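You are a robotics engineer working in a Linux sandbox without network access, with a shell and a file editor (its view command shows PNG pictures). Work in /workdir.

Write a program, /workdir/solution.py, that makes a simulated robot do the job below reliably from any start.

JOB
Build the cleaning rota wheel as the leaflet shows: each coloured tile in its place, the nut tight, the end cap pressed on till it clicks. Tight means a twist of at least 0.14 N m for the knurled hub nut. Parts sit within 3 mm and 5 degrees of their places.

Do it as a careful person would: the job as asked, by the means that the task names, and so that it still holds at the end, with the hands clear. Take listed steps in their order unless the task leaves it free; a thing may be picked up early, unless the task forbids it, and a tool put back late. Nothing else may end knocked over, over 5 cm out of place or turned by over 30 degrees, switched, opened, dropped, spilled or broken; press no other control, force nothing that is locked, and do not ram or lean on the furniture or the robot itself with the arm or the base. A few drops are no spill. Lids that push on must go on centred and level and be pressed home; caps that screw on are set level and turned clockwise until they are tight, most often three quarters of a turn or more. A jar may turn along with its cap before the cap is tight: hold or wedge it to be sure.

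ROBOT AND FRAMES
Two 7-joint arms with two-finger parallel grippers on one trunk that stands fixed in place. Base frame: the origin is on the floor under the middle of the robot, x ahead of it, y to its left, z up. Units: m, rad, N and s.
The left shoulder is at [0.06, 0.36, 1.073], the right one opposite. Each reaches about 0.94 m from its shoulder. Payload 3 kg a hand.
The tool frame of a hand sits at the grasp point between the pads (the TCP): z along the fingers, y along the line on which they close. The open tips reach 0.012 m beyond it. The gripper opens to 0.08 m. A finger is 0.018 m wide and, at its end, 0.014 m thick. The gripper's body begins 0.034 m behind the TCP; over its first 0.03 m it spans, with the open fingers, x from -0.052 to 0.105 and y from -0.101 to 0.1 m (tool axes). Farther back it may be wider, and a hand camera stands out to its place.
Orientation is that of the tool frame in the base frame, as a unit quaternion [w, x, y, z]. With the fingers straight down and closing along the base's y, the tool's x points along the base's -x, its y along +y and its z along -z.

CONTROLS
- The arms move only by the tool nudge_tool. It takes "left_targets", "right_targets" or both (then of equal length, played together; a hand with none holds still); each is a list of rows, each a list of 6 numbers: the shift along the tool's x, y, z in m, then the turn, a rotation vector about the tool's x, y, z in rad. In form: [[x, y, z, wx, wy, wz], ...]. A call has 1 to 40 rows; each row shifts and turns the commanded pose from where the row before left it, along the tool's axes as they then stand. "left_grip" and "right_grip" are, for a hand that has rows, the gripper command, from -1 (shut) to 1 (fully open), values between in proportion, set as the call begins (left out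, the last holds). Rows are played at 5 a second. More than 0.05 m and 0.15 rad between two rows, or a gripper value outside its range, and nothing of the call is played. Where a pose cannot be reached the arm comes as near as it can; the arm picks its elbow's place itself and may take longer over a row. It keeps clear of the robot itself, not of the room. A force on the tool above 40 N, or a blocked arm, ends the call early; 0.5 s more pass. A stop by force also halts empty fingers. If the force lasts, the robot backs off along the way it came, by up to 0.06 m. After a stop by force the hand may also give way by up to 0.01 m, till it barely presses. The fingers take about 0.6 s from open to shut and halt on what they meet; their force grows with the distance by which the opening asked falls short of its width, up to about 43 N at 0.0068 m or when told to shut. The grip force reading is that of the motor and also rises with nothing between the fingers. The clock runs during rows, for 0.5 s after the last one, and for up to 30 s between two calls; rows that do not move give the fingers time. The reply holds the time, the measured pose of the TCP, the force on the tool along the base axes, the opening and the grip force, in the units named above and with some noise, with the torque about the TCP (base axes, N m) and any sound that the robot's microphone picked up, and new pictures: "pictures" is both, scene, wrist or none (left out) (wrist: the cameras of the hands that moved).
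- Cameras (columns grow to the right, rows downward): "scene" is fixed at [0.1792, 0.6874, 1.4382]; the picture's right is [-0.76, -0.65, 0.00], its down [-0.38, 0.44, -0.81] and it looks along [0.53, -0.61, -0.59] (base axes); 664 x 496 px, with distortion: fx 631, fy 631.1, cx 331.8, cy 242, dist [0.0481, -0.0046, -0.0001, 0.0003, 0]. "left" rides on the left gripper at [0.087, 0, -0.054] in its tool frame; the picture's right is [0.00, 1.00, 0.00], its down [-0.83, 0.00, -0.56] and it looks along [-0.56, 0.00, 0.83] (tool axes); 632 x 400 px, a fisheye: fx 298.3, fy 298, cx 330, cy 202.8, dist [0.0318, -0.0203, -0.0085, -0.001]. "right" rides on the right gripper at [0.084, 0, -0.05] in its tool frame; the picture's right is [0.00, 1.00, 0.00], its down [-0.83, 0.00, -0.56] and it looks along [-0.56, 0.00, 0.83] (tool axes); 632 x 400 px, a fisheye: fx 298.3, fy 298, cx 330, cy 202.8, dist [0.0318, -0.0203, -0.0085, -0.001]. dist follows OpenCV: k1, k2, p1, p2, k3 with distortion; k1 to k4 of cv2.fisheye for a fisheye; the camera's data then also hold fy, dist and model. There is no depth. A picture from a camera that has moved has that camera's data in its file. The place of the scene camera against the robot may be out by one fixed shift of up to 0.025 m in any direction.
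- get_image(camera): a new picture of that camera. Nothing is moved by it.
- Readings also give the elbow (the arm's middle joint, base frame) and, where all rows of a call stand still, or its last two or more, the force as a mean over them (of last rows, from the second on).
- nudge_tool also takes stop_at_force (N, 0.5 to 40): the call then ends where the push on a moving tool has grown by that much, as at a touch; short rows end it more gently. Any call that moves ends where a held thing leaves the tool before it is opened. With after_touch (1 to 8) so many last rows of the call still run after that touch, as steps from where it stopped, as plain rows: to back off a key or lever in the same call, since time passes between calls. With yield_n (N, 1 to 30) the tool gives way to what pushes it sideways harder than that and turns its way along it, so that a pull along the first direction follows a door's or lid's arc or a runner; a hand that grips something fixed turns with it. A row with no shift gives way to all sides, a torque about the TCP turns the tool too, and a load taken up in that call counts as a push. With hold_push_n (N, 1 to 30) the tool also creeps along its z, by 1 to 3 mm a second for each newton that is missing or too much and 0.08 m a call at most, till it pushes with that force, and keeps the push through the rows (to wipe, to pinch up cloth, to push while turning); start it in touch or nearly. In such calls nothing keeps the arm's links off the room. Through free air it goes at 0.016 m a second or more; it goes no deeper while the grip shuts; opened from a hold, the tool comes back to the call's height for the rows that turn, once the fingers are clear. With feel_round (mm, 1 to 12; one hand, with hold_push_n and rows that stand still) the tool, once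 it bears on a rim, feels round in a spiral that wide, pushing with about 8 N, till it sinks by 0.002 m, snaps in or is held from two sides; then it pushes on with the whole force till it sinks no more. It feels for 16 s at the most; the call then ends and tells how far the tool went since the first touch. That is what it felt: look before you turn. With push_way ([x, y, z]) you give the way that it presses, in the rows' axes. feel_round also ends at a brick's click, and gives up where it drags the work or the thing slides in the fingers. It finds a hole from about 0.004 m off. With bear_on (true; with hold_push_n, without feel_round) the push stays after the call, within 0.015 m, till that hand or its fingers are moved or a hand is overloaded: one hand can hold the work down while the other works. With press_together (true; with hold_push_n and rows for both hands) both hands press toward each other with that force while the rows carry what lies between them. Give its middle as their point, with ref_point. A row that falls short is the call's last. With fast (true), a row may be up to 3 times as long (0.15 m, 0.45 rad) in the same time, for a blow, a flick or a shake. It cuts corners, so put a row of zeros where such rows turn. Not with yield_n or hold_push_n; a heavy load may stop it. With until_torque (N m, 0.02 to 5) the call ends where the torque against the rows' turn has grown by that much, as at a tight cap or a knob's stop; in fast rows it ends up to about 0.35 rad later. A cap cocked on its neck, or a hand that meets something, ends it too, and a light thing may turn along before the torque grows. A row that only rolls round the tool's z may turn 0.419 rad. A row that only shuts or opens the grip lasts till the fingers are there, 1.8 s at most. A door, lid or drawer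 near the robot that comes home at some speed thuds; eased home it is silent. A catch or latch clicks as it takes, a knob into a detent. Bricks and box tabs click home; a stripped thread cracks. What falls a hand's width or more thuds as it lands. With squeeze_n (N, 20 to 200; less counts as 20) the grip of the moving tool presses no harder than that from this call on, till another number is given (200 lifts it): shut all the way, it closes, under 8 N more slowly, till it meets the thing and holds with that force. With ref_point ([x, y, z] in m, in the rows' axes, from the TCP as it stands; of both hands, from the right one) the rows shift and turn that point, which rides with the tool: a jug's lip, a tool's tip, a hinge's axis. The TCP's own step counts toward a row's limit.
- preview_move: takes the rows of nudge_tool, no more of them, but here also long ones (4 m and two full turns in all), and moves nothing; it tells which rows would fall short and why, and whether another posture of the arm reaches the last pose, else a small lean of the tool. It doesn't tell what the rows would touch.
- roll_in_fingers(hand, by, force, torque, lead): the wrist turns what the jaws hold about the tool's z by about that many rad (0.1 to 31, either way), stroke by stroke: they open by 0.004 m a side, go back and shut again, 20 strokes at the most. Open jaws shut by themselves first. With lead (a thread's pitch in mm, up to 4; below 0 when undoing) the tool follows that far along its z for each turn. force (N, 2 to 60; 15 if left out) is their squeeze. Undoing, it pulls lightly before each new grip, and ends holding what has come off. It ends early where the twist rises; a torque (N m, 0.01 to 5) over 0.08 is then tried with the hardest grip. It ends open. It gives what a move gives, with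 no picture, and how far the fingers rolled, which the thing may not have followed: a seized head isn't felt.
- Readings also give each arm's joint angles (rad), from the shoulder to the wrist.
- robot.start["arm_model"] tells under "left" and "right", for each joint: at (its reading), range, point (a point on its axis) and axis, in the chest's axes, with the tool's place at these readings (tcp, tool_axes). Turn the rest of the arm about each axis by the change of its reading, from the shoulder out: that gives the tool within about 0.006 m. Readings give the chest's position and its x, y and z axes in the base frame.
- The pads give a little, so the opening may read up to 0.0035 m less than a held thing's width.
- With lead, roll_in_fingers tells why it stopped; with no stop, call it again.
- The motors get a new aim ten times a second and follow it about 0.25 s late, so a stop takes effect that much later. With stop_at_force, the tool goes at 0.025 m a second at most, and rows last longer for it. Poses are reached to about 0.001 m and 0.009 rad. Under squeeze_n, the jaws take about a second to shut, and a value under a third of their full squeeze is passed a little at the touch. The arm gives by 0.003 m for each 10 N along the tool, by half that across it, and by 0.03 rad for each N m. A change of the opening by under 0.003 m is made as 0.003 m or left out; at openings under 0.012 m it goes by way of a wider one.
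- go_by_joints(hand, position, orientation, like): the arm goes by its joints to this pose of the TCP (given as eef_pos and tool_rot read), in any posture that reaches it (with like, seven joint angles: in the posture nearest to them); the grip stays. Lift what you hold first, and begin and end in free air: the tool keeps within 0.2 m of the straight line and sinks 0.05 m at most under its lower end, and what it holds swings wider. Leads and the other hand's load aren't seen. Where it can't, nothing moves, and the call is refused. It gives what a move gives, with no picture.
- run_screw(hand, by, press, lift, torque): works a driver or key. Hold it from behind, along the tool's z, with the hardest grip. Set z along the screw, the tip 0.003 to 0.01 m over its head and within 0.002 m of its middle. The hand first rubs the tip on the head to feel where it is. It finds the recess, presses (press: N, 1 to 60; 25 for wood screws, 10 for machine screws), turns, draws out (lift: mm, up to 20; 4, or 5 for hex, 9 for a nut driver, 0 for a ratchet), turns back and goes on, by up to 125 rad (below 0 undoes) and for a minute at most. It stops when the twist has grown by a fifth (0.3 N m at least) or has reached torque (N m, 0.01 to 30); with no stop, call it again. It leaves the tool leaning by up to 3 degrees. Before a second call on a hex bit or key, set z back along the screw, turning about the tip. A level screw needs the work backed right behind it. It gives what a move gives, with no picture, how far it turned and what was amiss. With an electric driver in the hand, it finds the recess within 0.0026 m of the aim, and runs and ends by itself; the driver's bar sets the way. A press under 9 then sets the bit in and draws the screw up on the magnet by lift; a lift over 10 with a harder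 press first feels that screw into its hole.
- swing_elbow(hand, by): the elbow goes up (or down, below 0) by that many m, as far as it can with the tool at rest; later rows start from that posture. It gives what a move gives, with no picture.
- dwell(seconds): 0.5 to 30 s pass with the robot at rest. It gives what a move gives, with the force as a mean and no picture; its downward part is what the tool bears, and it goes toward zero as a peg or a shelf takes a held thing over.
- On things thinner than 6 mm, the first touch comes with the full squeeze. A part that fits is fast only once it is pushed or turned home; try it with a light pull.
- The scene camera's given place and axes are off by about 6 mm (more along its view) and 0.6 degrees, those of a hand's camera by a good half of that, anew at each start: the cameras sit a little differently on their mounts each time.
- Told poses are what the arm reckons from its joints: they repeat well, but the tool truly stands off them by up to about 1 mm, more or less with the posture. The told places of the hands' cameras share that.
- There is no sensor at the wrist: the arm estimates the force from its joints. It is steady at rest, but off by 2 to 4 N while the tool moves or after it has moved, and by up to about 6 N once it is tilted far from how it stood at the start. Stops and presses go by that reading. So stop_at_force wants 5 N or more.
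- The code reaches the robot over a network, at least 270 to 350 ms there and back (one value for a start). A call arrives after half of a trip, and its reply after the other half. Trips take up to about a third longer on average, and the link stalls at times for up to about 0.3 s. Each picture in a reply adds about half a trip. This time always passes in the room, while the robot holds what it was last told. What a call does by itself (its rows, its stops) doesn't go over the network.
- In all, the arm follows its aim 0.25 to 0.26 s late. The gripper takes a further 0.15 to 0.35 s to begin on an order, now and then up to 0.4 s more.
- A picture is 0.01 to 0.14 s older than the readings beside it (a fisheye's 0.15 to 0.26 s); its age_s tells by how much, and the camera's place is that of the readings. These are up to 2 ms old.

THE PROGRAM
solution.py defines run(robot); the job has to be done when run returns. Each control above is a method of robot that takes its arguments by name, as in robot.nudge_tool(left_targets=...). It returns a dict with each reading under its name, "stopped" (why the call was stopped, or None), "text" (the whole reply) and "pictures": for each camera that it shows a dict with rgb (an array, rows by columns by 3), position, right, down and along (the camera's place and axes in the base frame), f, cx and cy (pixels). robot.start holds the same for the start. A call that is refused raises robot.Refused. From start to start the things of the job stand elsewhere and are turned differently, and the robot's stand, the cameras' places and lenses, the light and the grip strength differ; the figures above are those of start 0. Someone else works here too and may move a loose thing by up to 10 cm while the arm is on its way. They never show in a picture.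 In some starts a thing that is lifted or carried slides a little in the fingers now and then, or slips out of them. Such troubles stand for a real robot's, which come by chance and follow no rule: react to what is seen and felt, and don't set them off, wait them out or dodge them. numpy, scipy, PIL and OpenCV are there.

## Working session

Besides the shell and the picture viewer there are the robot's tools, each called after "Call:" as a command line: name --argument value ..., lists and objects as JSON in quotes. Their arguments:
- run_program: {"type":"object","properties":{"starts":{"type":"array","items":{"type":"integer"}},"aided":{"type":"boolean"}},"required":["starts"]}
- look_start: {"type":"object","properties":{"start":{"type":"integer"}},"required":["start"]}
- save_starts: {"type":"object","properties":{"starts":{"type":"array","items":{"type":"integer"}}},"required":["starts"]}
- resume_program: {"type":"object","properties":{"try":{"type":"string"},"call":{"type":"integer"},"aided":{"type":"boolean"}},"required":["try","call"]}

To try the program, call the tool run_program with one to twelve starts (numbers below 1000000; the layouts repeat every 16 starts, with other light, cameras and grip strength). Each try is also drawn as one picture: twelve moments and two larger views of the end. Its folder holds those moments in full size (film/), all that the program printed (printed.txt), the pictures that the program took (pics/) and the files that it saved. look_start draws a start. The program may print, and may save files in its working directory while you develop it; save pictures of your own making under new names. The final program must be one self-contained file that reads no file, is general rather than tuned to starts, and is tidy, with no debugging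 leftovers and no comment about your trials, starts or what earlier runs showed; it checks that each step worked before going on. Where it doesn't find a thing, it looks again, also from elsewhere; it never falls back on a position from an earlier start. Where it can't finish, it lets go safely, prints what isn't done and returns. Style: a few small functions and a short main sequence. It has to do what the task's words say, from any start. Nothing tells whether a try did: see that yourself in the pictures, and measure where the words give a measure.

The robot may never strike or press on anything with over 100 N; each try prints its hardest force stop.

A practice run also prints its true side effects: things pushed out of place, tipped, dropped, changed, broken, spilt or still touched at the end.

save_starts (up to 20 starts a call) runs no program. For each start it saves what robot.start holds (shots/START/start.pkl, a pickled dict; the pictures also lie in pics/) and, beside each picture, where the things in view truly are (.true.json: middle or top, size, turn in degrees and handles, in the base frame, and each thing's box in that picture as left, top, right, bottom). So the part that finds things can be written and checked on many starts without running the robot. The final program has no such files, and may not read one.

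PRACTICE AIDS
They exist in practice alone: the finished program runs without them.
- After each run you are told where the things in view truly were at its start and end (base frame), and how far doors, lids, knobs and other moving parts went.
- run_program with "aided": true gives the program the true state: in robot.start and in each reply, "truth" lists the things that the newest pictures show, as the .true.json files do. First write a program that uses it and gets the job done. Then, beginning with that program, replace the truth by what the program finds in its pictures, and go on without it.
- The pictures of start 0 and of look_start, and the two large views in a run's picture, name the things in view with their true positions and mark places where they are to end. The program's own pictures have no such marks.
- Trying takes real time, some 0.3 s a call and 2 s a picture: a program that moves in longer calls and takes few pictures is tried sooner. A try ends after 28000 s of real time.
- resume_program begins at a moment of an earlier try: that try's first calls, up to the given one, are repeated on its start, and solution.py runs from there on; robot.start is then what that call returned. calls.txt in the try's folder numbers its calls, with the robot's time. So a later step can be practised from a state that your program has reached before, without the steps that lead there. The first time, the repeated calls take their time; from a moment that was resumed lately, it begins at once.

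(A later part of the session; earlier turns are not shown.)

```bash
cd /workdir; ls dev runs | head -100; wc -l dev/*.py; cat dev/build.sh; cat dev/p1_model.py | cut -c1-220
```

```text
dev:
base.py
build.sh
cam.py
colours.py
drop.py
embed.py
fit.pkl
fitbase.py
fv.py
hook.py
iktest.py
kin.py
main.py
old
p1_model.py
p2_vision.py
p3_arm.py
p4_job.py
showfit.py
study.py
sum.sh
t_drop.py
t_exact.py
t_fail.py
t_find.py
t_free.py
t_geo.py
t_plan.py
t_shape.py
t_share.py
t_sil.py

runs:
002_start1
003_start0
004_start0
005_start12
006_start0
007_start0
008_start4
009_start4
010_start4
011_start4
012_start4
013_start4
014_start1
014_start2
014_start5
015_start2
016_start3
016_start6
016_start7
016_start8
017_start6
018_start7
019_start7
020_start10
020_start11
020_start12
020_start13
020_start14
020_start9
021_start0
021_start15
    29 dev/base.py
    21 dev/cam.py
    26 dev/colours.py
    30 dev/drop.py
     5 dev/embed.py
    79 dev/fitbase.py
    29 dev/fv.py
    84 dev/hook.py
    16 dev/iktest.py
    33 dev/kin.py
  1420 dev/main.py
   290 dev/p1_model.py
   270 dev/p2_vision.py
   184 dev/p3_arm.py
   676 dev/p4_job.py
    18 dev/showfit.py
    22 dev/study.py
    40 dev/t_drop.py
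     8 dev/t_exact.py
    18 dev/t_fail.py
    23 dev/t_find.py
    26 dev/t_free.py
    32 dev/t_geo.py
    27 dev/t_plan.py
    34 dev/t_shape.py
    10 dev/t_share.py
    34 dev/t_sil.py
  3484 total
#!/bin/bash
cd /workdir
cat dev/p1_model.py dev/p2_vision.py dev/p3_arm.py dev/p4_job.py > dev/main.py
if [ "$1" = final ]; then cp dev/main.py solution.py; else cat dev/main.py dev/hook.py $@ > solution.py; fi
python3 -m py_compile solution.py
"""Builds the cleaning rota wheel as its leaflet shows.

Poses are 4x4 matrices in the robot's base frame. A waypoint is (x, y, z, aim, lean, roll): the
fingers point down, leaning toward the heading `aim`, with the hand's camera on the upper side.
"""
import functools
import itertools

import cv2
import numpy as np
from scipy.optimize import differential_evolution, least_squares
from scipy.spatial import ConvexHull
from scipy.spatial.transform import Rotation

DEG = np.pi / 180
TABLE = 0.74                                   # height of the table's top
TABLE_X, TABLE_Y = (0.50, 1.06), (-0.55, 0.62)  # the stretch of it that is searched; a wall bounds the right
PLATE, RIB, POST = 0.014, 0.0198, 0.101        # heights on the rota base
SHOULDER = 0.073                               # where the post widens below its thread
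NUT_LOOSE, NUT_TIGHT, PITCH = 0.081, 0.0735, 1.25   # the nut's height where the thread takes it and when tight; mm a turn
TORQUE = 0.3                                   # N m: twice what counts as tight
NEAR = np.array([0.67, 0.05])                  # with its post here, all of the base is in reach
FARTHEST = 0.755                               # up to this x the hands reach the post from above


class Trouble(Exception):
    """A step did not work."""


# ---------------------------------------------------------------- geometry

def frame(shift=(0, 0, 0), turn=(0, 0, 0)):
    pose = np.eye(4)
    pose[:3, :3], pose[:3, 3] = Rotation.from_rotvec(turn).as_matrix(), shift
    return pose


def twist(pose):
    """Shift and rotation vector of a pose."""
    return np.r_[pose[:3, 3], Rotation.from_matrix(pose[:3, :3]).as_rotvec()]


def between(first, second):
    return np.linalg.inv(first) @ second


def moved(pose, points):
    return np.asarray(points) @ pose[:3, :3].T + pose[:3, 3]


def raised(pose, height):
    return frame((0, 0, height)) @ pose


def heading(pose):
    return np.arctan2(pose[1, 0], pose[0, 0])


def tilt(pose):
    return np.arccos(np.clip(pose[2, 2], -1, 1))


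def near(first, second, shift, turn):
    change = twist(between(first, second))
    return np.linalg.norm(change[:3]) < shift and np.linalg.norm(change[3:]) < turn


def levelled(pose):
    return frame(pose[:3, 3], (0, 0, heading(pose)))


def toward(angle):
    return np.array([np.cos(angle), np.sin(angle), 0.0])


def wrapped(angle):
    return (angle + np.pi) % (2 * np.pi) - np.pi


def tool_pose(waypoint):
    """The tool's pose at a waypoint, or its poses at an array of them."""
    waypoint = np.asarray(waypoint, float)
    turn = Rotation.from_euler("ZYX", waypoint[..., 3:].reshape(-1, 3) * (1, -1, 1)).as_matrix()
    pose = np.tile(np.eye(4), (len(turn), 1, 1))
    pose[:, :3, :3], pose[:, :3, 3] = turn * (1, -1, -1), waypoint[..., :3].reshape(-1, 3)
    return pose.reshape(waypoint.shape[:-1] + (4, 4))


def as_waypoint(pose):
    return np.r_[pose[:3, 3], Rotation.from_matrix(pose[:3, :3] * (1, -1, -1)).as_euler("ZYX") * (1, -1, 1)]


def filled_in(route, step=0.02, turn=0.1):
    """The waypoints of a route, with more between them."""
    points = [np.asarray(route[0], float)]
    for start, end in zip(route, route[1:]):
        change = np.subtract(end, start)
        count = max(np.linalg.norm(change[:3]) / step, np.abs(change[3:]).sum() / turn, 1)
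        points.extend(np.linspace(start, end, int(np.ceil(count)) + 1)[1:])
    return np.array(points)


def circle(radius, count=36):
    return np.array([radius * toward(a)[:2] for a in np.arange(count) * 2 * np.pi / count])


def rectangle(x0, x1, y0, y1):
    return np.array([(x0, y0), (x1, y0), (x1, y1), (x0, y1)])


def at_height(outline, z):
    return np.c_[outline, np.full(len(outline), z)]


def prism(outline, low, high):
    """A convex solid, as the planes that bound it."""
    hull = ConvexHull(np.r_[at_height(outline, low), at_height(outline, high)])
    return np.unique(hull.equations.round(7), axis=0)


def placed(pose, solids):
    return [planes @ np.linalg.inv(pose) for planes in solids]


def distance(solids, points):
    """About how far each point lies outside the solids."""
    return np.min([(planes[:, :3] @ points.T + planes[:, 3:]).max(0) for planes in solids], axis=0)


def hidden(eye, points, solids, margin):
    """Which points a solid covers: the line of sight passes all its planes inward before it passes one outward."""
    covered, rays = np.zeros(len(points), bool), np.ascontiguousarray((points - eye).T, np.float32)
    for planes in solids:
        outside = planes[:, :3] @ eye + planes[:, 3] - margin
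        pace = (-planes[:, :3] / outside[:, None]).astype(np.float32)
        covered |= (pace[outside > 0] @ rays).min(0, initial=np.inf) > (pace[outside < 0] @ rays).max(0, initial=1)
    return covered


def rim(outline, z, spacing, inward=False):
    """Points along the edge of a level face, each with the way that leads off the face."""
    rows = []
    for start, end in zip(outline, np.roll(outline, -1, axis=0)):
        length = np.linalg.norm(end - start)
        out = (end - start)[::-1] * (1, -1) / length * (-1 if inward else 1)
        count = max(1, int(length / spacing))
        rows += [(*(start + (end - start) * (i + 0.5) / count), z, *out, 0) for i in range(count)]
    return np.array(rows)


def surface(outline, z, spacing=0.005):
    """Points all over a level face."""
    low, high = outline.min(0), outline.max(0)
    grid = at_height(np.mgrid[low[0]:high[0]:spacing, low[1]:high[1]:spacing].reshape(2, -1).T, z)
    return np.r_[grid[distance([prism(outline, z - 1, z + 1)], grid) < 0], rim(outline, z, spacing / 2)[:, :3]]


def hand_shapes(opening):
    """Palm, wrist, the block on the hand's back, fingers and camera, as prisms in the tool frame."""
    half = opening / 2
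    shapes = [(rectangle(-0.021, 0.021, -0.101, 0.101), -0.06, -0.034),
              (rectangle(-0.030, 0.030, -0.104, 0.104), -0.12, -0.06),
              (circle(0.06, 8), -0.2, -0.105),
              (rectangle(-0.052, 0, -0.018, 0.018), -0.08, -0.045)]
    for side in (-1, 1):
        shapes += [(rectangle(-0.009, 0.009, side * half, side * (half + 0.014)), -0.034, 0.012),
                   (rectangle(-0.011, 0.011, side * half, side * (half + 0.026)), -0.034, -0.012)]
    return shapes + [(rectangle(0, 0.07, -0.008, 0.008), -0.096, -0.07),
                     (rectangle(0.068, 0.106, -0.017, 0.017), -0.085, -0.046)]


@functools.lru_cache
def hand_solids(opening):
    return [prism(*shape) for shape in hand_shapes(opening)]


def hand_bottom(waypoint, opening):
    """The height of the hand's lowest corner."""
    corners = np.vstack([at_height(outline, end) for outline, _, end in hand_shapes(opening)])
    return moved(tool_pose(waypoint), corners)[:, 2].min()


# ---------------------------------------------------------------- the kit

# Print that repeats round a part: how often, the bearing of one mark, its radii, and whether it is light (1) or dark (-1)
SPOKES = (6, 30 * DEG, np.r_[0.027:0.034:0.001, 0.06:0.064:0.001], -1)
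WEEKS = (4, 0, np.linspace(0.019, 0.025, 7), 1)


class Part:
    """A part of the kit. Its frame lies in the middle of its underside; `seat` is its place on the base."""

    def __init__(self, name, colour, tiers, seat=None, bore=0.0, marks=None):
        self.name, self.colour, self.seat, self.marks = name, colour, seat, marks
        self.outline, self.face = tiers[0]
        self.is_tile = len(self.outline) == 4
        self.height = tiers[-1][1]
        self.grip_depth = self.height - (tiers[0][1] if len(tiers) > 1 else 0)
        self.width, self.radius = np.ptp(tiers[-1][0][:, 0]), np.linalg.norm(self.outline, axis=1).max()
        self.solids = [prism(outline, 0, top) for outline, top in tiers]
        self.points = np.vstack([surface(outline, top) for outline, top in tiers])
        self.corners = np.vstack([at_height(outline, z) for outline, top in tiers for z in (0, top)])
        self.edges = rim(self.outline, self.face, 0.003)
        if bore:
            self.edges = np.r_[self.edges, rim(circle(bore, 16), self.height, 1, inward=True)]
        self.turns = range(0, 360, 8) if self.is_tile else [0]   # the headings in which it is sought
        self.mottled = []                                        # where its colour tells nothing
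        self.domed = False                                       # closed on top, which blends into its side
        self.pose, self.done = None, False

    def middle(self, pose):
        return moved(pose, (0, 0, self.height / 2))

    def pose_about(self, middle, turn):
        return frame(middle, turn) @ frame((0, 0, -self.height / 2))

    def contour(self, eye):
        """The edges that show to an eye in the part's frame."""
        edges = self.edges.copy()
        if self.domed:
            edges[np.sum(edges[:, 3:] * (eye - edges[:, :3]), axis=1) > 0, 2] = 0
        return edges


def make_tile(name, colour, bearing):
    outline = np.array([(-0.0221, -0.0323), (0.0221, -0.0578), (0.0221, 0.0578), (-0.0221, 0.0323)])
    seat = frame(0.08225 * toward(bearing * DEG) + (0, 0, PLATE), (0, 0, bearing * DEG))
    return Part(name + " tile", colour, [(outline, 0.016)], seat)


def make_ring(name, colour, tiers, seat, bore=0.00435, marks=None):
    tiers = [(circle(radius), top) for radius, top in tiers]
    return Part(name, colour, tiers, frame((0, 0, seat)), bore, marks)


def make_cap():
    cap = make_ring("end cap", (4, 12, 0.3), [(0.009, 0.0155)], 0.093, bore=0)
    cap.domed = True
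    cap.corners = np.vstack([at_height(circle(radius), z) for radius, z in ((0.009, 0), (0.009, 0.0135), (0.0068, 0.0168))])
    return cap


def make_base():
    """The base's frame lies under its post, with x leading away from the label."""
    plate, label = rectangle(-0.138, 0.114, -0.13, 0.13), rectangle(-0.135, -0.115, -0.121, 0.121)
    base = Part("base", (38, 9, 0.25), [(plate, PLATE)])
    hexagon = circle(1 / np.cos(30 * DEG), 6)[::-1, ::-1]
    edges = [rim(plate, PLATE, 0.008), rim(label, PLATE, 0.008, inward=True)]
    edges[0] = edges[0][(edges[0][:, 3] < 0.5) | (np.abs(edges[0][:, 1]) > 0.07)]
    for apothem, inward in (0.0558, True), (0.0595, False), (0.105, True), (0.1086, False):
        edges.append(rim(hexagon * apothem, RIB, 0.008, inward))
    spoke = rim(rectangle(0.073, 0.12, -0.0013, 0.0013), RIB, 0.008)
    spoke = spoke[spoke[:, 3] == 0]
    for bearing in np.arange(30, 360, 60) * DEG:
        edges.append(moved(frame(turn=(0, 0, bearing)), spoke.reshape(-1, 3)).reshape(-1, 6))
    base.edges = np.vstack(edges)
    ribs = base.edges[base.edges[:, 2] > PLATE, :3]
    post = [at_height(circle(0.004, 6), z) for z in np.linspace(PLATE, POST, 20)]
    base.points = np.vstack([base.points, ribs, *post])
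    base.solids.append(prism(circle(0.004, 8), 0, POST))
    base.turns, base.mottled = range(-42, 43, 3), [prism(hexagon * 0.1086, -1, 1), prism(label, -1, 1)]
    return base


def make_leaflet():
    """The leaflet leans back from its lower edge, in the middle of which its frame lies."""
    leaflet = Part("leaflet", "white", [(rectangle(0, 0.018, -0.21, 0.21), 0.004)])
    leaflet.turns, leaflet.mottled = range(-30, 31, 2), [prism(rectangle(0.018, 0.1, -0.3, 0.3), -1, 1)]
    leaflet.points = np.array([(0.45 * z, y, z) for y in np.linspace(-0.215, 0.215, 44) for z in np.arange(0, 0.27, 0.01)])
    leaflet.solids = [np.array([(-0.91, 0, 0.41, 0), (0, -1, 0, -0.21), (0, 1, 0, -0.21), (1, 0, 0, -0.2)])]
    return leaflet


def make_kit():
    """The parts in the leaflet's order. A colour is (hue, its spread, least saturation), white or black."""
    return dict(
        blue=make_tile("blue", (221, 20, 0.35), 300),
        yellow=make_tile("yellow", (56, 12, 0.45), 240),
        red=make_tile("red", (4, 12, 0.3), 180),
        purple=make_tile("purple", (282, 22, 0.25), 120),
        green=make_tile("green", (123, 22, 0.25), 60),
        orange=make_tile("orange", (28, 11, 0.68), 0),
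        spacer=make_ring("spacer bush", "white", [(0.0193, 0.018)], PLATE),
        wheel=make_ring("room number wheel", "white", [(0.067, 0.005), (0.0175, 0.019)], 0.032, marks=SPOKES),
        disc=make_ring("week disc", (175, 18, 0.35), [(0.0274, 0.012)], 0.051, marks=WEEKS),
        collar=make_ring("brass collar", (42, 12, 0.58), [(0.01325, 0.010)], 0.063),
        nut=make_ring("hub nut", "black", [(0.0159, 0.016)], NUT_LOOSE),
        cap=make_cap())
```

```bash
cd /workdir; cat dev/p2_vision.py | cut -c1-200
```

```text
# ---------------------------------------------------------------- seeing

class View:
    """A picture from a hand's camera."""

    def __init__(self, picture, arm):
        self.picture, self.arm, self.tool = picture, arm, arm.pose
        self.rgb = picture["rgb"].astype(np.float32)
        axes = Rotation.from_matrix(np.array([picture[axis] for axis in ("right", "down", "along")]).T)
        self.told = frame(picture["position"], axes.as_rotvec())
        self.hand = placed(arm.pose, hand_solids(arm.opening)[:-2])

    @property
    def camera(self):
        return self.told @ self.arm.mount_error

    def pixels(self, points):
        lens, seen = self.picture, moved(np.linalg.inv(self.camera), points)
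        across = np.hypot(seen[..., 0], seen[..., 1]) + 1e-12
        angle = np.arctan2(across, seen[..., 2]).clip(0, 1.3)
        scale = angle * np.polyval([*lens["dist"][::-1], 1], angle ** 2) / across
        return seen[..., :2] * scale[..., None] * (lens["f"], lens["fy"]) + (lens["cx"], lens["cy"])

    def colours(self, pixels):
        pixels = np.atleast_2d(pixels).astype(np.float32)
        return cv2.remap(self.rgb, pixels[..., 0], pixels[..., 1], cv2.INTER_CUBIC)

    def shows(self, points, solids=()):
        """Which points lie in the picture, and not behind the hand or one of the solids."""
        pixels, eye = self.pixels(points), self.camera[:3, 3]
        shown = np.all((pixels > 4) & (pixels < np.subtract(self.rgb.shape[1::-1], 5)), axis=1)
        shown &= np.linalg.norm(pixels - (self.picture["cx"], self.picture["cy"]), axis=1) < 1.04 * self.picture["f"]
        shown[shown] = ~hidden(eye, points[shown], [*self.hand, *solids], 0.0015)
        return shown


def table_grid(z, step):
    x, y = np.mgrid[TABLE_X[0]:TABLE_X[1]:step, TABLE_Y[0]:TABLE_Y[1]:step]
    return np.dstack([x, y, np.full_like(x, z)])


def table_grey(view):
    points = table_grid(TABLE, 0.01)[:38].reshape(-1, 3)
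    colours = view.colours(view.pixels(points[view.shows(points)])[None])[0]
    return np.median(colours[np.argsort(np.ptp(colours, axis=1) / (colours.max(1) + 1))[:len(colours) // 2]], axis=0)


def likeness(view, grid, colour):
    """How well the picture has a colour, from 0 to 1, at the points of a level grid."""
    balanced = (view.colours(view.pixels(grid)).clip(1) / table_grey(view)).astype(np.float32)
    hue, saturation, value = cv2.split(cv2.cvtColor(cv2.blur(balanced, (2, 2), anchor=(0, 0)), cv2.COLOR_RGB2HSV))
    if colour == "white":
        return ((value - 1.2) / 0.5).clip(0, 1) * ((0.3 - saturation) / 0.1).clip(0, 1)
    if colour == "black":
        size = int(0.05 / (grid[1, 0, 0] - grid[0, 0, 0]))
        around = cv2.morphologyEx(value, cv2.MORPH_CLOSE, np.ones((size, size)))
        return ((0.7 - value / around) / 0.2).clip(0, 1) * ((0.7 - value) / 0.2).clip(0, 1)
    middle, spread, least = colour
    off = np.abs((hue - middle + 180) % 360 - 180) / spread
    return ((1.3 - off) / 0.5).clip(0, 1) * ((saturation - least) / 0.1 + 0.5).clip(0, 1) * (value > 0.35)


def stencil(part, turn, step):
    """Masks of a part's face and of a band round it, as they lie in a grid."""
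    reach = int((part.radius + 0.012) / step)
    cells = np.mgrid[-reach:reach + 1, -reach:reach + 1].reshape(2, -1).T * step
    local = moved(frame(turn=(0, 0, -turn)), at_height(cells, 0))
    outside = distance([prism(part.outline, -1, 1)], local)
    face, band = outside < -0.001, (outside > 0.003) & (outside < 0.011)
    plain = distance(part.mottled, local) > 0 if part.mottled else True
    return [(mask / mask.sum()).reshape(2 * reach + 1, -1).astype(np.float32) for mask in (face & plain, band & plain)]


def guesses(view, part, solids, rest=TABLE):
    """The likeliest poses of a part that lies flat at the height `rest`, from its colour and outline."""
    step = 0.003 if part.mottled else 0.002
    grid = table_grid(rest + part.face * (1 if part.colour == "white" else 0.6), step)
    shown = view.shows(grid.reshape(-1, 3), solids).reshape(grid.shape[:2]).astype(np.float32)
    alike = (likeness(view, grid, part.colour) * shown).astype(np.float32)
    scores = []
    for turn in part.turns:
        face, band = stencil(part, turn * DEG, step)
        inside, outside, seen = (cv2.filter2D(image, -1, mask, borderType=cv2.BORDER_CONSTANT)
                                 for image, mask in ((alike, face), (alike, band), (shown, face)))
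        scores.append(inside / seen.clip(0.85) - outside)
    best, turn = np.max(scores, axis=0), np.take(part.turns, np.argmax(scores, axis=0))
    for _ in range(3):
        cell = np.unravel_index(best.argmax(), best.shape)
        if best[cell] < 0.3:
            return
        yield frame((*grid[cell][:2], rest), (0, 0, turn[cell] * DEG))
        best[np.linalg.norm(grid - grid[cell], axis=2) < 0.02] = 0


def face_colours(view, edges, pose):
    """The colour of a face just inside each of its edges: one hue, but lit or shaded as the picture shows."""
    samples = view.colours(view.pixels(moved(pose, edges[:, :3] - 0.003 * edges[:, 3:]))[None])[0]
    usual = np.median(samples, axis=0)
    nearest = np.linalg.norm(edges[:, None, :3] - edges[:, :3], axis=2).argsort(1)[:, :7]
    return np.outer(np.median((samples.sum(1) / (usual.sum() + 1))[nearest], axis=1).clip(0.2, 1.6), usual)


def find_edges(view, edges, pose, inside, reach):
    """Seeks the picture's edges up to `reach` pixels across the expected ones, leaving the colour `inside`."""
    points, out = edges[:, :3], edges[:, 3:]
    pixels = view.pixels(moved(pose, points))
    along = view.pixels(moved(pose, points + 1e-4 * np.cross((0, 0, 1), out))) - pixels
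    along /= np.linalg.norm(along, axis=1, keepdims=True)
    across = along[:, ::-1] * (1, -1)
    across *= np.sign(np.sum(across * (view.pixels(moved(pose, points + 1e-4 * out)) - pixels), axis=1))[:, None]
    offsets = np.arange(-round(reach) - 2.5, round(reach) + 2.6, 0.5)
    line = pixels[:, None] + offsets[:, None] * across[:, None]
    colours = np.mean([view.colours(line + side * along[:, None]) for side in (-1.5, -0.5, 0.5, 1.5)], axis=0)
    slope = colours[:, 5:-3] - colours[:, 3:-5]
    if inside is None:
        strength, weight = -slope @ (0.6, 0.4, 0), 1
    else:
        unlike = np.linalg.norm(colours - inside[:, None], axis=2) / (np.linalg.norm(inside, axis=1)[:, None] + 20)
        strength = np.linalg.norm(slope, axis=2)
        weight = np.exp(-(unlike[:, :-8] / 0.35) ** 2) * (unlike[:, 8:] > unlike[:, :-8])
    peak = (strength >= np.roll(strength, 1, axis=1)) & (strength > np.roll(strength, -1, axis=1))
    score = (strength * weight * peak * np.exp(-0.5 * (offsets[4:-4] / reach) ** 2))[:, 1:-1]
    row, best = np.arange(len(edges)), score.argmax(1) + 1
    before, top, after = (strength[row, best + shift] for shift in (-1, 0, 1))
    offset = offsets[4 + best] + 0.25 * (before - after) / np.minimum(before - 2 * top + after, -1e-6)
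    return pixels + offset[:, None] * across, across, score.max(1) > 4


def fit(view, part, start, spread, solids=(), about=None, search=0.006):
    """Refines a part's pose on its edges. `spread` tells how far it may be off, along and about the axes of
    the frame `about` (its own if none). Returns the pose and the share of its edges that bear it out."""
    about = start if about is None else about
    local, spread, state = between(about, start), np.r_[spread, 0.2], np.zeros(7)

    def pose_at(values):
        return about @ frame(values[:3], values[3:6]) @ local

    first = np.clip(search * view.picture["f"] / np.linalg.norm(view.camera[:3, 3] - start[:3, 3]), 3, 16)
    for reach in first, first * 0.7, max(first * 0.4, 2.5), 2, 2:
        pose = pose_at(state)
        edges = part.contour(between(pose, view.camera)[:3, 3])
        edges = edges[view.shows(moved(pose, edges[:, :3]), solids)]
        if part.name == "base" and reach > 5:
            edges = edges[edges[:, 2] < RIB]
        if len(edges) < 12:
            return start, 0.0
        inside = None if part.name == "base" else face_colours(view, edges, pose)
        pixels, across, found = find_edges(view, edges, pose, inside, reach)

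        def misses(values):
            return np.sum((view.pixels(moved(pose_at(values), edges[:, :3])) - pixels) * across, axis=1) + values[6]

        slopes = np.array([misses(state + nudge) - misses(state) for nudge in np.diag(spread) * 1e-3]).T * 1e3
        for scale in np.array([0.6, 0.3, 0.2, 0.15]) * reach:
            miss = misses(state)
            weight = found / (scale ** 2 + miss ** 2) * 0.5
            normal = slopes.T @ (slopes * weight[:, None]) + np.eye(7)
            state = state - spread * np.linalg.solve(normal, slopes.T @ (miss * weight) + state / spread)
    share = np.sum(found & (np.abs(misses(state)) < 0.7)) / max(len(edges), min(0.4 * len(part.edges), 80))
    return pose_at(state), share


FOUND, CONFIRMED = 0.7, 0.42   # the share of edges that it takes to find a thing anew, and where it is expected
ON_TABLE = (0.006, 0.006, 0.0004, 0.002, 0.002, 0.1)
ANYHOW = (0.006, 0.006, 0.006, 0.05, 0.05, 0.1)
ON_POST = (0.0005, 0.0005, 0.006, 0.01, 0.01, 0.1)
IN_HAND = (0.003, 0.001, 0.002, 0.01, 0.03, 0.02)


def search(view, part, solids, spread=ON_TABLE, rest=TABLE):
    """The best fit of a part anywhere in a picture."""
    best = None, 0.0
    for guess in guesses(view, part, solids, rest):
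        best = max(best, fit(view, part, guess, spread, solids), key=lambda result: result[1])
        if best[1] > 0.9:
            break
    return best


class Silhouette:
    """Where a picture has a part's colour, as seen on a level patch just above the part."""

    def __init__(self, view, part, middle, solids):
        self.part, self.eye, self.step = part, view.camera[:3, 3], (part.radius + 0.025) / 70
        sight = self.eye - middle
        x, y = np.mgrid[-70:71, -70:71] * self.step
        self.patch = np.dstack([x, y, 0 * x]) + middle + sight / sight[2] * (part.height / 2 + 0.008)
        self.shown = view.shows(self.patch.reshape(-1, 3), solids).reshape(x.shape)
        self.alike = likeness(view, self.patch, part.colour) * self.shown

    def drawn(self, points):
        """The cells of the patch that the hull of the points covers."""
        rays, origin = points - self.eye, self.patch[0, 0]
        cells = (self.eye + rays * (origin[2] - self.eye[2]) / rays[:, 2:] - origin)[:, 1::-1] / self.step
        hull = cv2.convexHull((cells * 16).astype(np.int32))
        return cv2.fillConvexPoly(np.zeros(self.shown.shape, np.uint8), hull, 1, shift=4) > 0

    def match(self, pose):
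        """How well the part in this pose would cover that colour, from 0 to 1."""
        covered = self.drawn(moved(pose, self.part.corners)) & self.shown
        both = self.alike[covered].sum()
        return both / (np.count_nonzero(covered) + self.alike.sum() - both + 50)


def rough_pose(views, part, solids):
    """The level pose, at any height, that agrees best with the part's colour in all pictures; None if none does."""
    best, least = None, 0.15
    for view, height in itertools.product(views, (0, 0.016, 0.034, 0.055, SHOULDER, 0.093)):
        for pose in guesses(view, part, solids, TABLE + height):
            match = np.mean([Silhouette(other, part, part.middle(pose), solids).match(pose) for other in views])
            if match > least:
                best, least = pose, match
    return best


def free_pose(views, part, rough, solids):
    """The pose near a rough one, tilted in any way, that agrees best with the part's colour in all pictures."""
    def pose_at(values):
        turn = frame(turn=(*values[3:5], 0)) @ frame(turn=(0, 0, heading(rough) + values[5] * part.is_tile))
        return part.pose_about(part.middle(rough) + values[:3], twist(turn)[3:])

    silhouettes = [Silhouette(view, part, part.middle(rough), solids) for view in views]
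    tipped = 0.6 if part.radius > 0.05 else 1.7
    bounds = [(-most, most) for most in (0.012, 0.012, 0.016, tipped, tipped, 0.3)]
    result = differential_evolution(lambda values: -np.mean([each.match(pose_at(values)) for each in silhouettes]),
                                    bounds, maxiter=50, tol=0.002, polish=False, seed=0)
    return pose_at(result.x), -result.fun


def crossing(eyes, points):
    """The point nearest to all lines of sight from the eyes through the points."""
    rays = (points - eyes) / np.linalg.norm(points - eyes, axis=1, keepdims=True)
    across = np.eye(3) - 0.99 * rays[:, :, None] * rays[:, None]
    return np.linalg.solve(across.sum(0), np.einsum("nij,nj->i", across, points))


def exact_pose(views, part, rough, solids):
    """A part's pose by pictures from several sides, or None: first by its colour, then by its edges if they are clear."""
    pose, match = free_pose(views, part, rough, solids)
    level = part.pose_about(part.middle(pose), (0, 0, heading(pose if tilt(pose) < 30 * DEG else rough)))
    flat, leaning = ([fit(view, part, start, ANYHOW, solids) for view in views] for start in (level, pose))
    fits = flat if sum(share + 0.05 for _, share in flat) > sum(share for _, share in leaning) else leaning
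    clear = [(share, view, found) for view, (found, share) in zip(views, fits) if share > FOUND]
    if len(clear) < min(len(views), 2) or (part.domed and tilt(pose) > 50 * DEG):
        return pose if match > 0.3 else None
    _, view, best = max(clear, key=lambda each: each[0])
    middle = crossing(*np.array([(view.camera[:3, 3], part.middle(found)) for _, view, found in clear]).swapaxes(0, 1))
    return by_print(view, part, part.pose_about(middle, twist(best)[3:]))


def shows_bore(views, part, pose):
    """Whether the middle of a part's top is much darker than its rim."""
    rings = moved(pose, np.array([at_height(circle(radius, 12), part.height) for radius in (0.0015, 0.006)]))
    middle, outer = np.transpose([view.colours(view.pixels(rings)).mean((1, 2)) for view in views])
    return np.median(middle / (outer + 1)) < 0.65


def by_print(view, part, pose):
    """A round part's pose, turned by the least angle that matches its print, if it has any."""
    if part.marks is None:
        return pose
    count, bearing, radii, sign = part.marks
    rings = moved(pose, np.array([at_height(circle(radius, 360), part.face) for radius in radii]))
    shade = view.colours(view.pixels(rings)) @ (0.7, 0.3, 0) + 1
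    ground = np.median([np.roll(shade, shift, axis=1) for shift in range(-40, 41, 4)], axis=0)
    ink = (sign * (shade / ground - 1) - 0.1).clip(0, 0.5) * view.shows(rings.reshape(-1, 3)).reshape(shade.shape)
    turn = np.angle(ink.sum(0) @ np.exp(1j * count * (np.arange(360) * DEG - bearing))) / count
    return pose @ frame(turn=(0, 0, turn))
```

```bash
cd /workdir; cat dev/p3_arm.py | cut -c1-200
```

```text
# ---------------------------------------------------------------- moving

FREE_AIR = TABLE + 0.19   # the fingertips clear everything on the table from here up


def in_free_air(waypoint):
    return np.r_[waypoint[:2], max(waypoint[2], FREE_AIR), waypoint[3:]]


class Chain:
    """An arm's kinematics, for many postures at once."""

    def __init__(self, model, chest, lane):
        self.lane = lane   # the span of y that is free for the elbow, the wrist and the hand
        self.zero, (self.low, self.high) = np.array(model["at"]), np.array(model["range"]).T
        self.points, self.axes = np.add(model["point"], chest), np.array(model["axis"])
        self.tcp, self.turn = np.add(model["tcp"], chest), np.array(model["tool_axes"]).T
        self.mirror = np.sign(self.axes[0, 2])

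    def forward(self, joints):
        turn, shift, points, axes = np.eye(3)[None], np.zeros((len(joints), 3)), [], []
        for point, axis, change in zip(self.points, self.axes, (joints - self.zero).T):
            points.append(turn @ point + shift)
            axes.append(np.broadcast_to(turn @ axis, shift.shape))
            turn = turn @ Rotation.from_rotvec(np.outer(change, axis)).as_matrix()
            shift = points[-1] - turn @ point
        return turn @ self.tcp + shift, turn @ self.turn, np.stack(points, 1), np.stack(axes, 1)

    def step(self, joints, goals, damping):
        """One least-motion step toward the goals; also the miss before it and the joints' places."""
        tcp, turn, points, axes = self.forward(joints)
        spin = Rotation.from_matrix(goals[:, :3, :3] @ turn.transpose(0, 2, 1)).as_rotvec()
        miss = np.c_[goals[:, :3, 3] - tcp, 0.3 * spin]
        slopes = np.concatenate([np.cross(axes, tcp[:, None] - points), 0.3 * axes], 2)
        change = (slopes @ np.linalg.solve(slopes.transpose(0, 2, 1) @ slopes + damping * np.eye(6), miss[..., None]))
        change = change[..., 0] / (np.abs(change).max(1) / 0.4).clip(1)
        return (joints + change).clip(self.low, self.high), np.linalg.norm(miss, axis=1), points

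    def postures(self, waypoints, wrist):
        """Elbow-up postures for the waypoints, begun from the angles `wrist` of the last joint."""
        reach = waypoints[:, :2] - self.points[0, :2]
        joints = np.tile([0, 0.7, 0, 1.5, 0, 0.9, 0], (len(waypoints), 1))
        joints[:, 0], joints[:, 6] = self.mirror * np.arctan2(reach[:, 1], reach[:, 0]), wrist
        for damping in [1e-2] * 8 + [1e-3] * 8 + [1e-4] * 4:
            joints = self.step(joints, tool_pose(waypoints), damping)[0]
        return joints

    def strain(self, joints, routes):
        """How near the arm comes to its limits and to the sides of its lane along routes; infinite if it cannot follow."""
        worst, joints = np.zeros(len(routes)), joints.copy()
        for leg in range(routes.shape[1] - 1):
            change = routes[:, leg + 1] - routes[:, leg]
            for share in np.linspace(0, 1, int(np.abs(change / np.repeat((0.05, 0.25), 3)).max()) + 2)[1:]:
                live = np.flatnonzero(np.isfinite(worst))
                if len(live):
                    goals = tool_pose(routes[live, leg] + share * change[live])
                    for _ in range(3):
                        joints[live], miss, points = self.step(joints[live], goals, 1e-4)
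                    worst[live] = np.maximum(worst[live], self.unease(joints[live], miss, points))
        return worst

    def unease(self, joints, miss, points):
        room = np.minimum(joints - self.low, self.high - joints).min(1)
        stretch = np.linalg.norm(points[:, 5] - points[:, 0], axis=1)
        aside = np.minimum(points[:, 3:, 1] - self.lane[0], self.lane[1] - points[:, 3:, 1]).min(1)
        cost = (((0.35 - room) / 0.15).clip(0) ** 2 + ((stretch - 0.69) / 0.012).clip(0) ** 2
                + ((0.045 - aside) / 0.02).clip(0) ** 2 + joints[:, 2] ** 2 + 0.2 * joints[:, 4] ** 2)
        able = (miss < 0.002) & (room > 0.1) & (stretch < 0.716) & (aside > 0) & (joints[:, 3] > 0.5)
        return np.where(able, cost, np.inf)

    def rate(self, routes):
        """For each route the best posture to begin it in, and its strain."""
        if not routes:
            return [], []
        routes = np.array(routes, float)
        begins = np.array([self.postures(routes[:, 0], wrist) for wrist in (-2.6, -0.8, 1.0)])
        strains = np.array([self.strain(joints, routes) for joints in begins])
        return begins[strains.argmin(0), np.arange(len(routes))], strains.min(0)


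class Arm:
    """One arm with its gripper and camera."""

    def __init__(self, robot, side):
        self.robot, self.side = robot, side
        lane, home = ((-0.13, 0.75), (0.42, 0.52)) if side == "left" else ((TABLE_Y[0] + 0.125, 0.28), (0.4, -0.36))
        self.chain = Chain(robot.start["arm_model"][side], robot.start["chest position"], lane)
        self.shoulder = self.chain.points[0]
        self.home = np.array([*home, TABLE + 0.3, np.pi, 0, 0])
        self.mount_error, self.parked, self.heard = np.eye(4), False, ""
        self.read(robot.start)

    def read(self, reply):
        w, x, y, z = reply[self.side + "_tool_rot"]
        self.pose = frame(reply[self.side + "_eef_pos"], Rotation.from_quat((x, y, z, w)).as_rotvec())
        self.joints = np.array(reply[self.side + "_joint angles"])
        self.opening, self.force = reply[self.side + "_opening"], np.array(reply[self.side + "_force"])
        self.reply, self.heard = reply, self.heard + str(reply.get("heard") or "")
        return reply["stopped"]

    def bearing(self, point):
        """The heading from the shoulder to a point."""
        return np.arctan2(point[1] - self.shoulder[1], point[0] - self.shoulder[0])

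    def span(self, pose):
        """How far from the shoulder a pose lies, seen from above."""
        return np.linalg.norm(pose[:2, 3] - self.shoulder[:2])

    def nudge(self, rows, opening=None, **options):
        if opening is not None:
            options[self.side + "_grip"] = float(np.clip(opening / 0.04 - 1, -1, 1))
        options[self.side + "_targets"] = np.array(rows, float).tolist()
        return self.read(self.robot.nudge_tool(**options))

    def grip(self, opening):
        return self.nudge(np.zeros((1, 6)), opening)

    def look(self):
        self.nudge(np.zeros((1, 6)), pictures="wrist")
        return View(self.reply["pictures"][self.side], self)

    def through(self, poses, **options):
        """Moves the tool through poses that lie near each other. Returns why it stopped early, if it did."""
        for first in range(0, len(poses), 40):
            some = [self.pose, *poses[first:first + 40]]
            stopped = self.nudge([twist(between(a, b)) for a, b in zip(some, some[1:])], **options)
            if stopped:
                return stopped
        return None

    def move(self, goal, step=0.025, **options):
        change = twist(between(self.pose, goal))
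        count = int(max(np.linalg.norm(change[:3]) / step, np.linalg.norm(change[3:]) / 0.1)) + 1
        return self.through([self.pose @ frame(*(change * (i + 1) / count).reshape(2, 3)) for i in range(count)],
                            **options)

    def follow(self, route):
        poses = tool_pose(filled_in(route, 0.025))
        if not near(self.pose, poses[0], 0.01, 0.03):
            self.move(poses[0], 0.01)
        return self.through(poses[1:])

    def settle(self, goal, point):
        """Goes to a pose until a point that rides with the tool is there, as far as the joints' grain allows."""
        for attempt in range(5):
            stopped = self.move(goal, 0.01, stop_at_force=10)
            miss = moved(self.pose, point) - moved(goal, point)
            if stopped or np.linalg.norm(miss[:2]) < 0.0004 + 0.0001 * attempt:
                return stopped
        return None

    def feel_down(self):
        """Feels round for the way on, and sinks as far as it leads."""
        self.nudge(np.zeros((3, 6)), hold_push_n=5, feel_round=2, push_way=(-self.pose[2, :3]).tolist())

    def rise(self, height):
        if self.pose[2, 3] < height - 0.002:
            self.move(raised(self.pose, height - self.pose[2, 3]))

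    def posture(self, waypoint):
        """The joint angles above a waypoint from which the arm gets down to it, or None."""
        (joints,), (strain,) = self.chain.rate([[in_free_air(waypoint), waypoint]])
        return joints if np.isfinite(strain) else None

    def travel(self, waypoint, joints=None):
        """Takes the empty hand to a waypoint by way of free air. False if it cannot get there."""
        above, joints = in_free_air(waypoint), self.posture(waypoint) if joints is None else joints
        if joints is None:
            return False
        self.rise(FREE_AIR)
        x, y, z, w = Rotation.from_matrix(tool_pose(above)[:3, :3]).as_quat().tolist()
        try:
            stopped = self.read(self.robot.go_by_joints(hand=self.side, position=above[:3].tolist(),
                                                        orientation=[w, x, y, z], like=joints.tolist()))
        except self.robot.Refused:
            return False
        self.parked = False
        return not stopped and (above[2] == waypoint[2] or not self.move(tool_pose(waypoint)))

    def park(self):
        if not self.parked:
            self.parked = self.travel(self.home)
```

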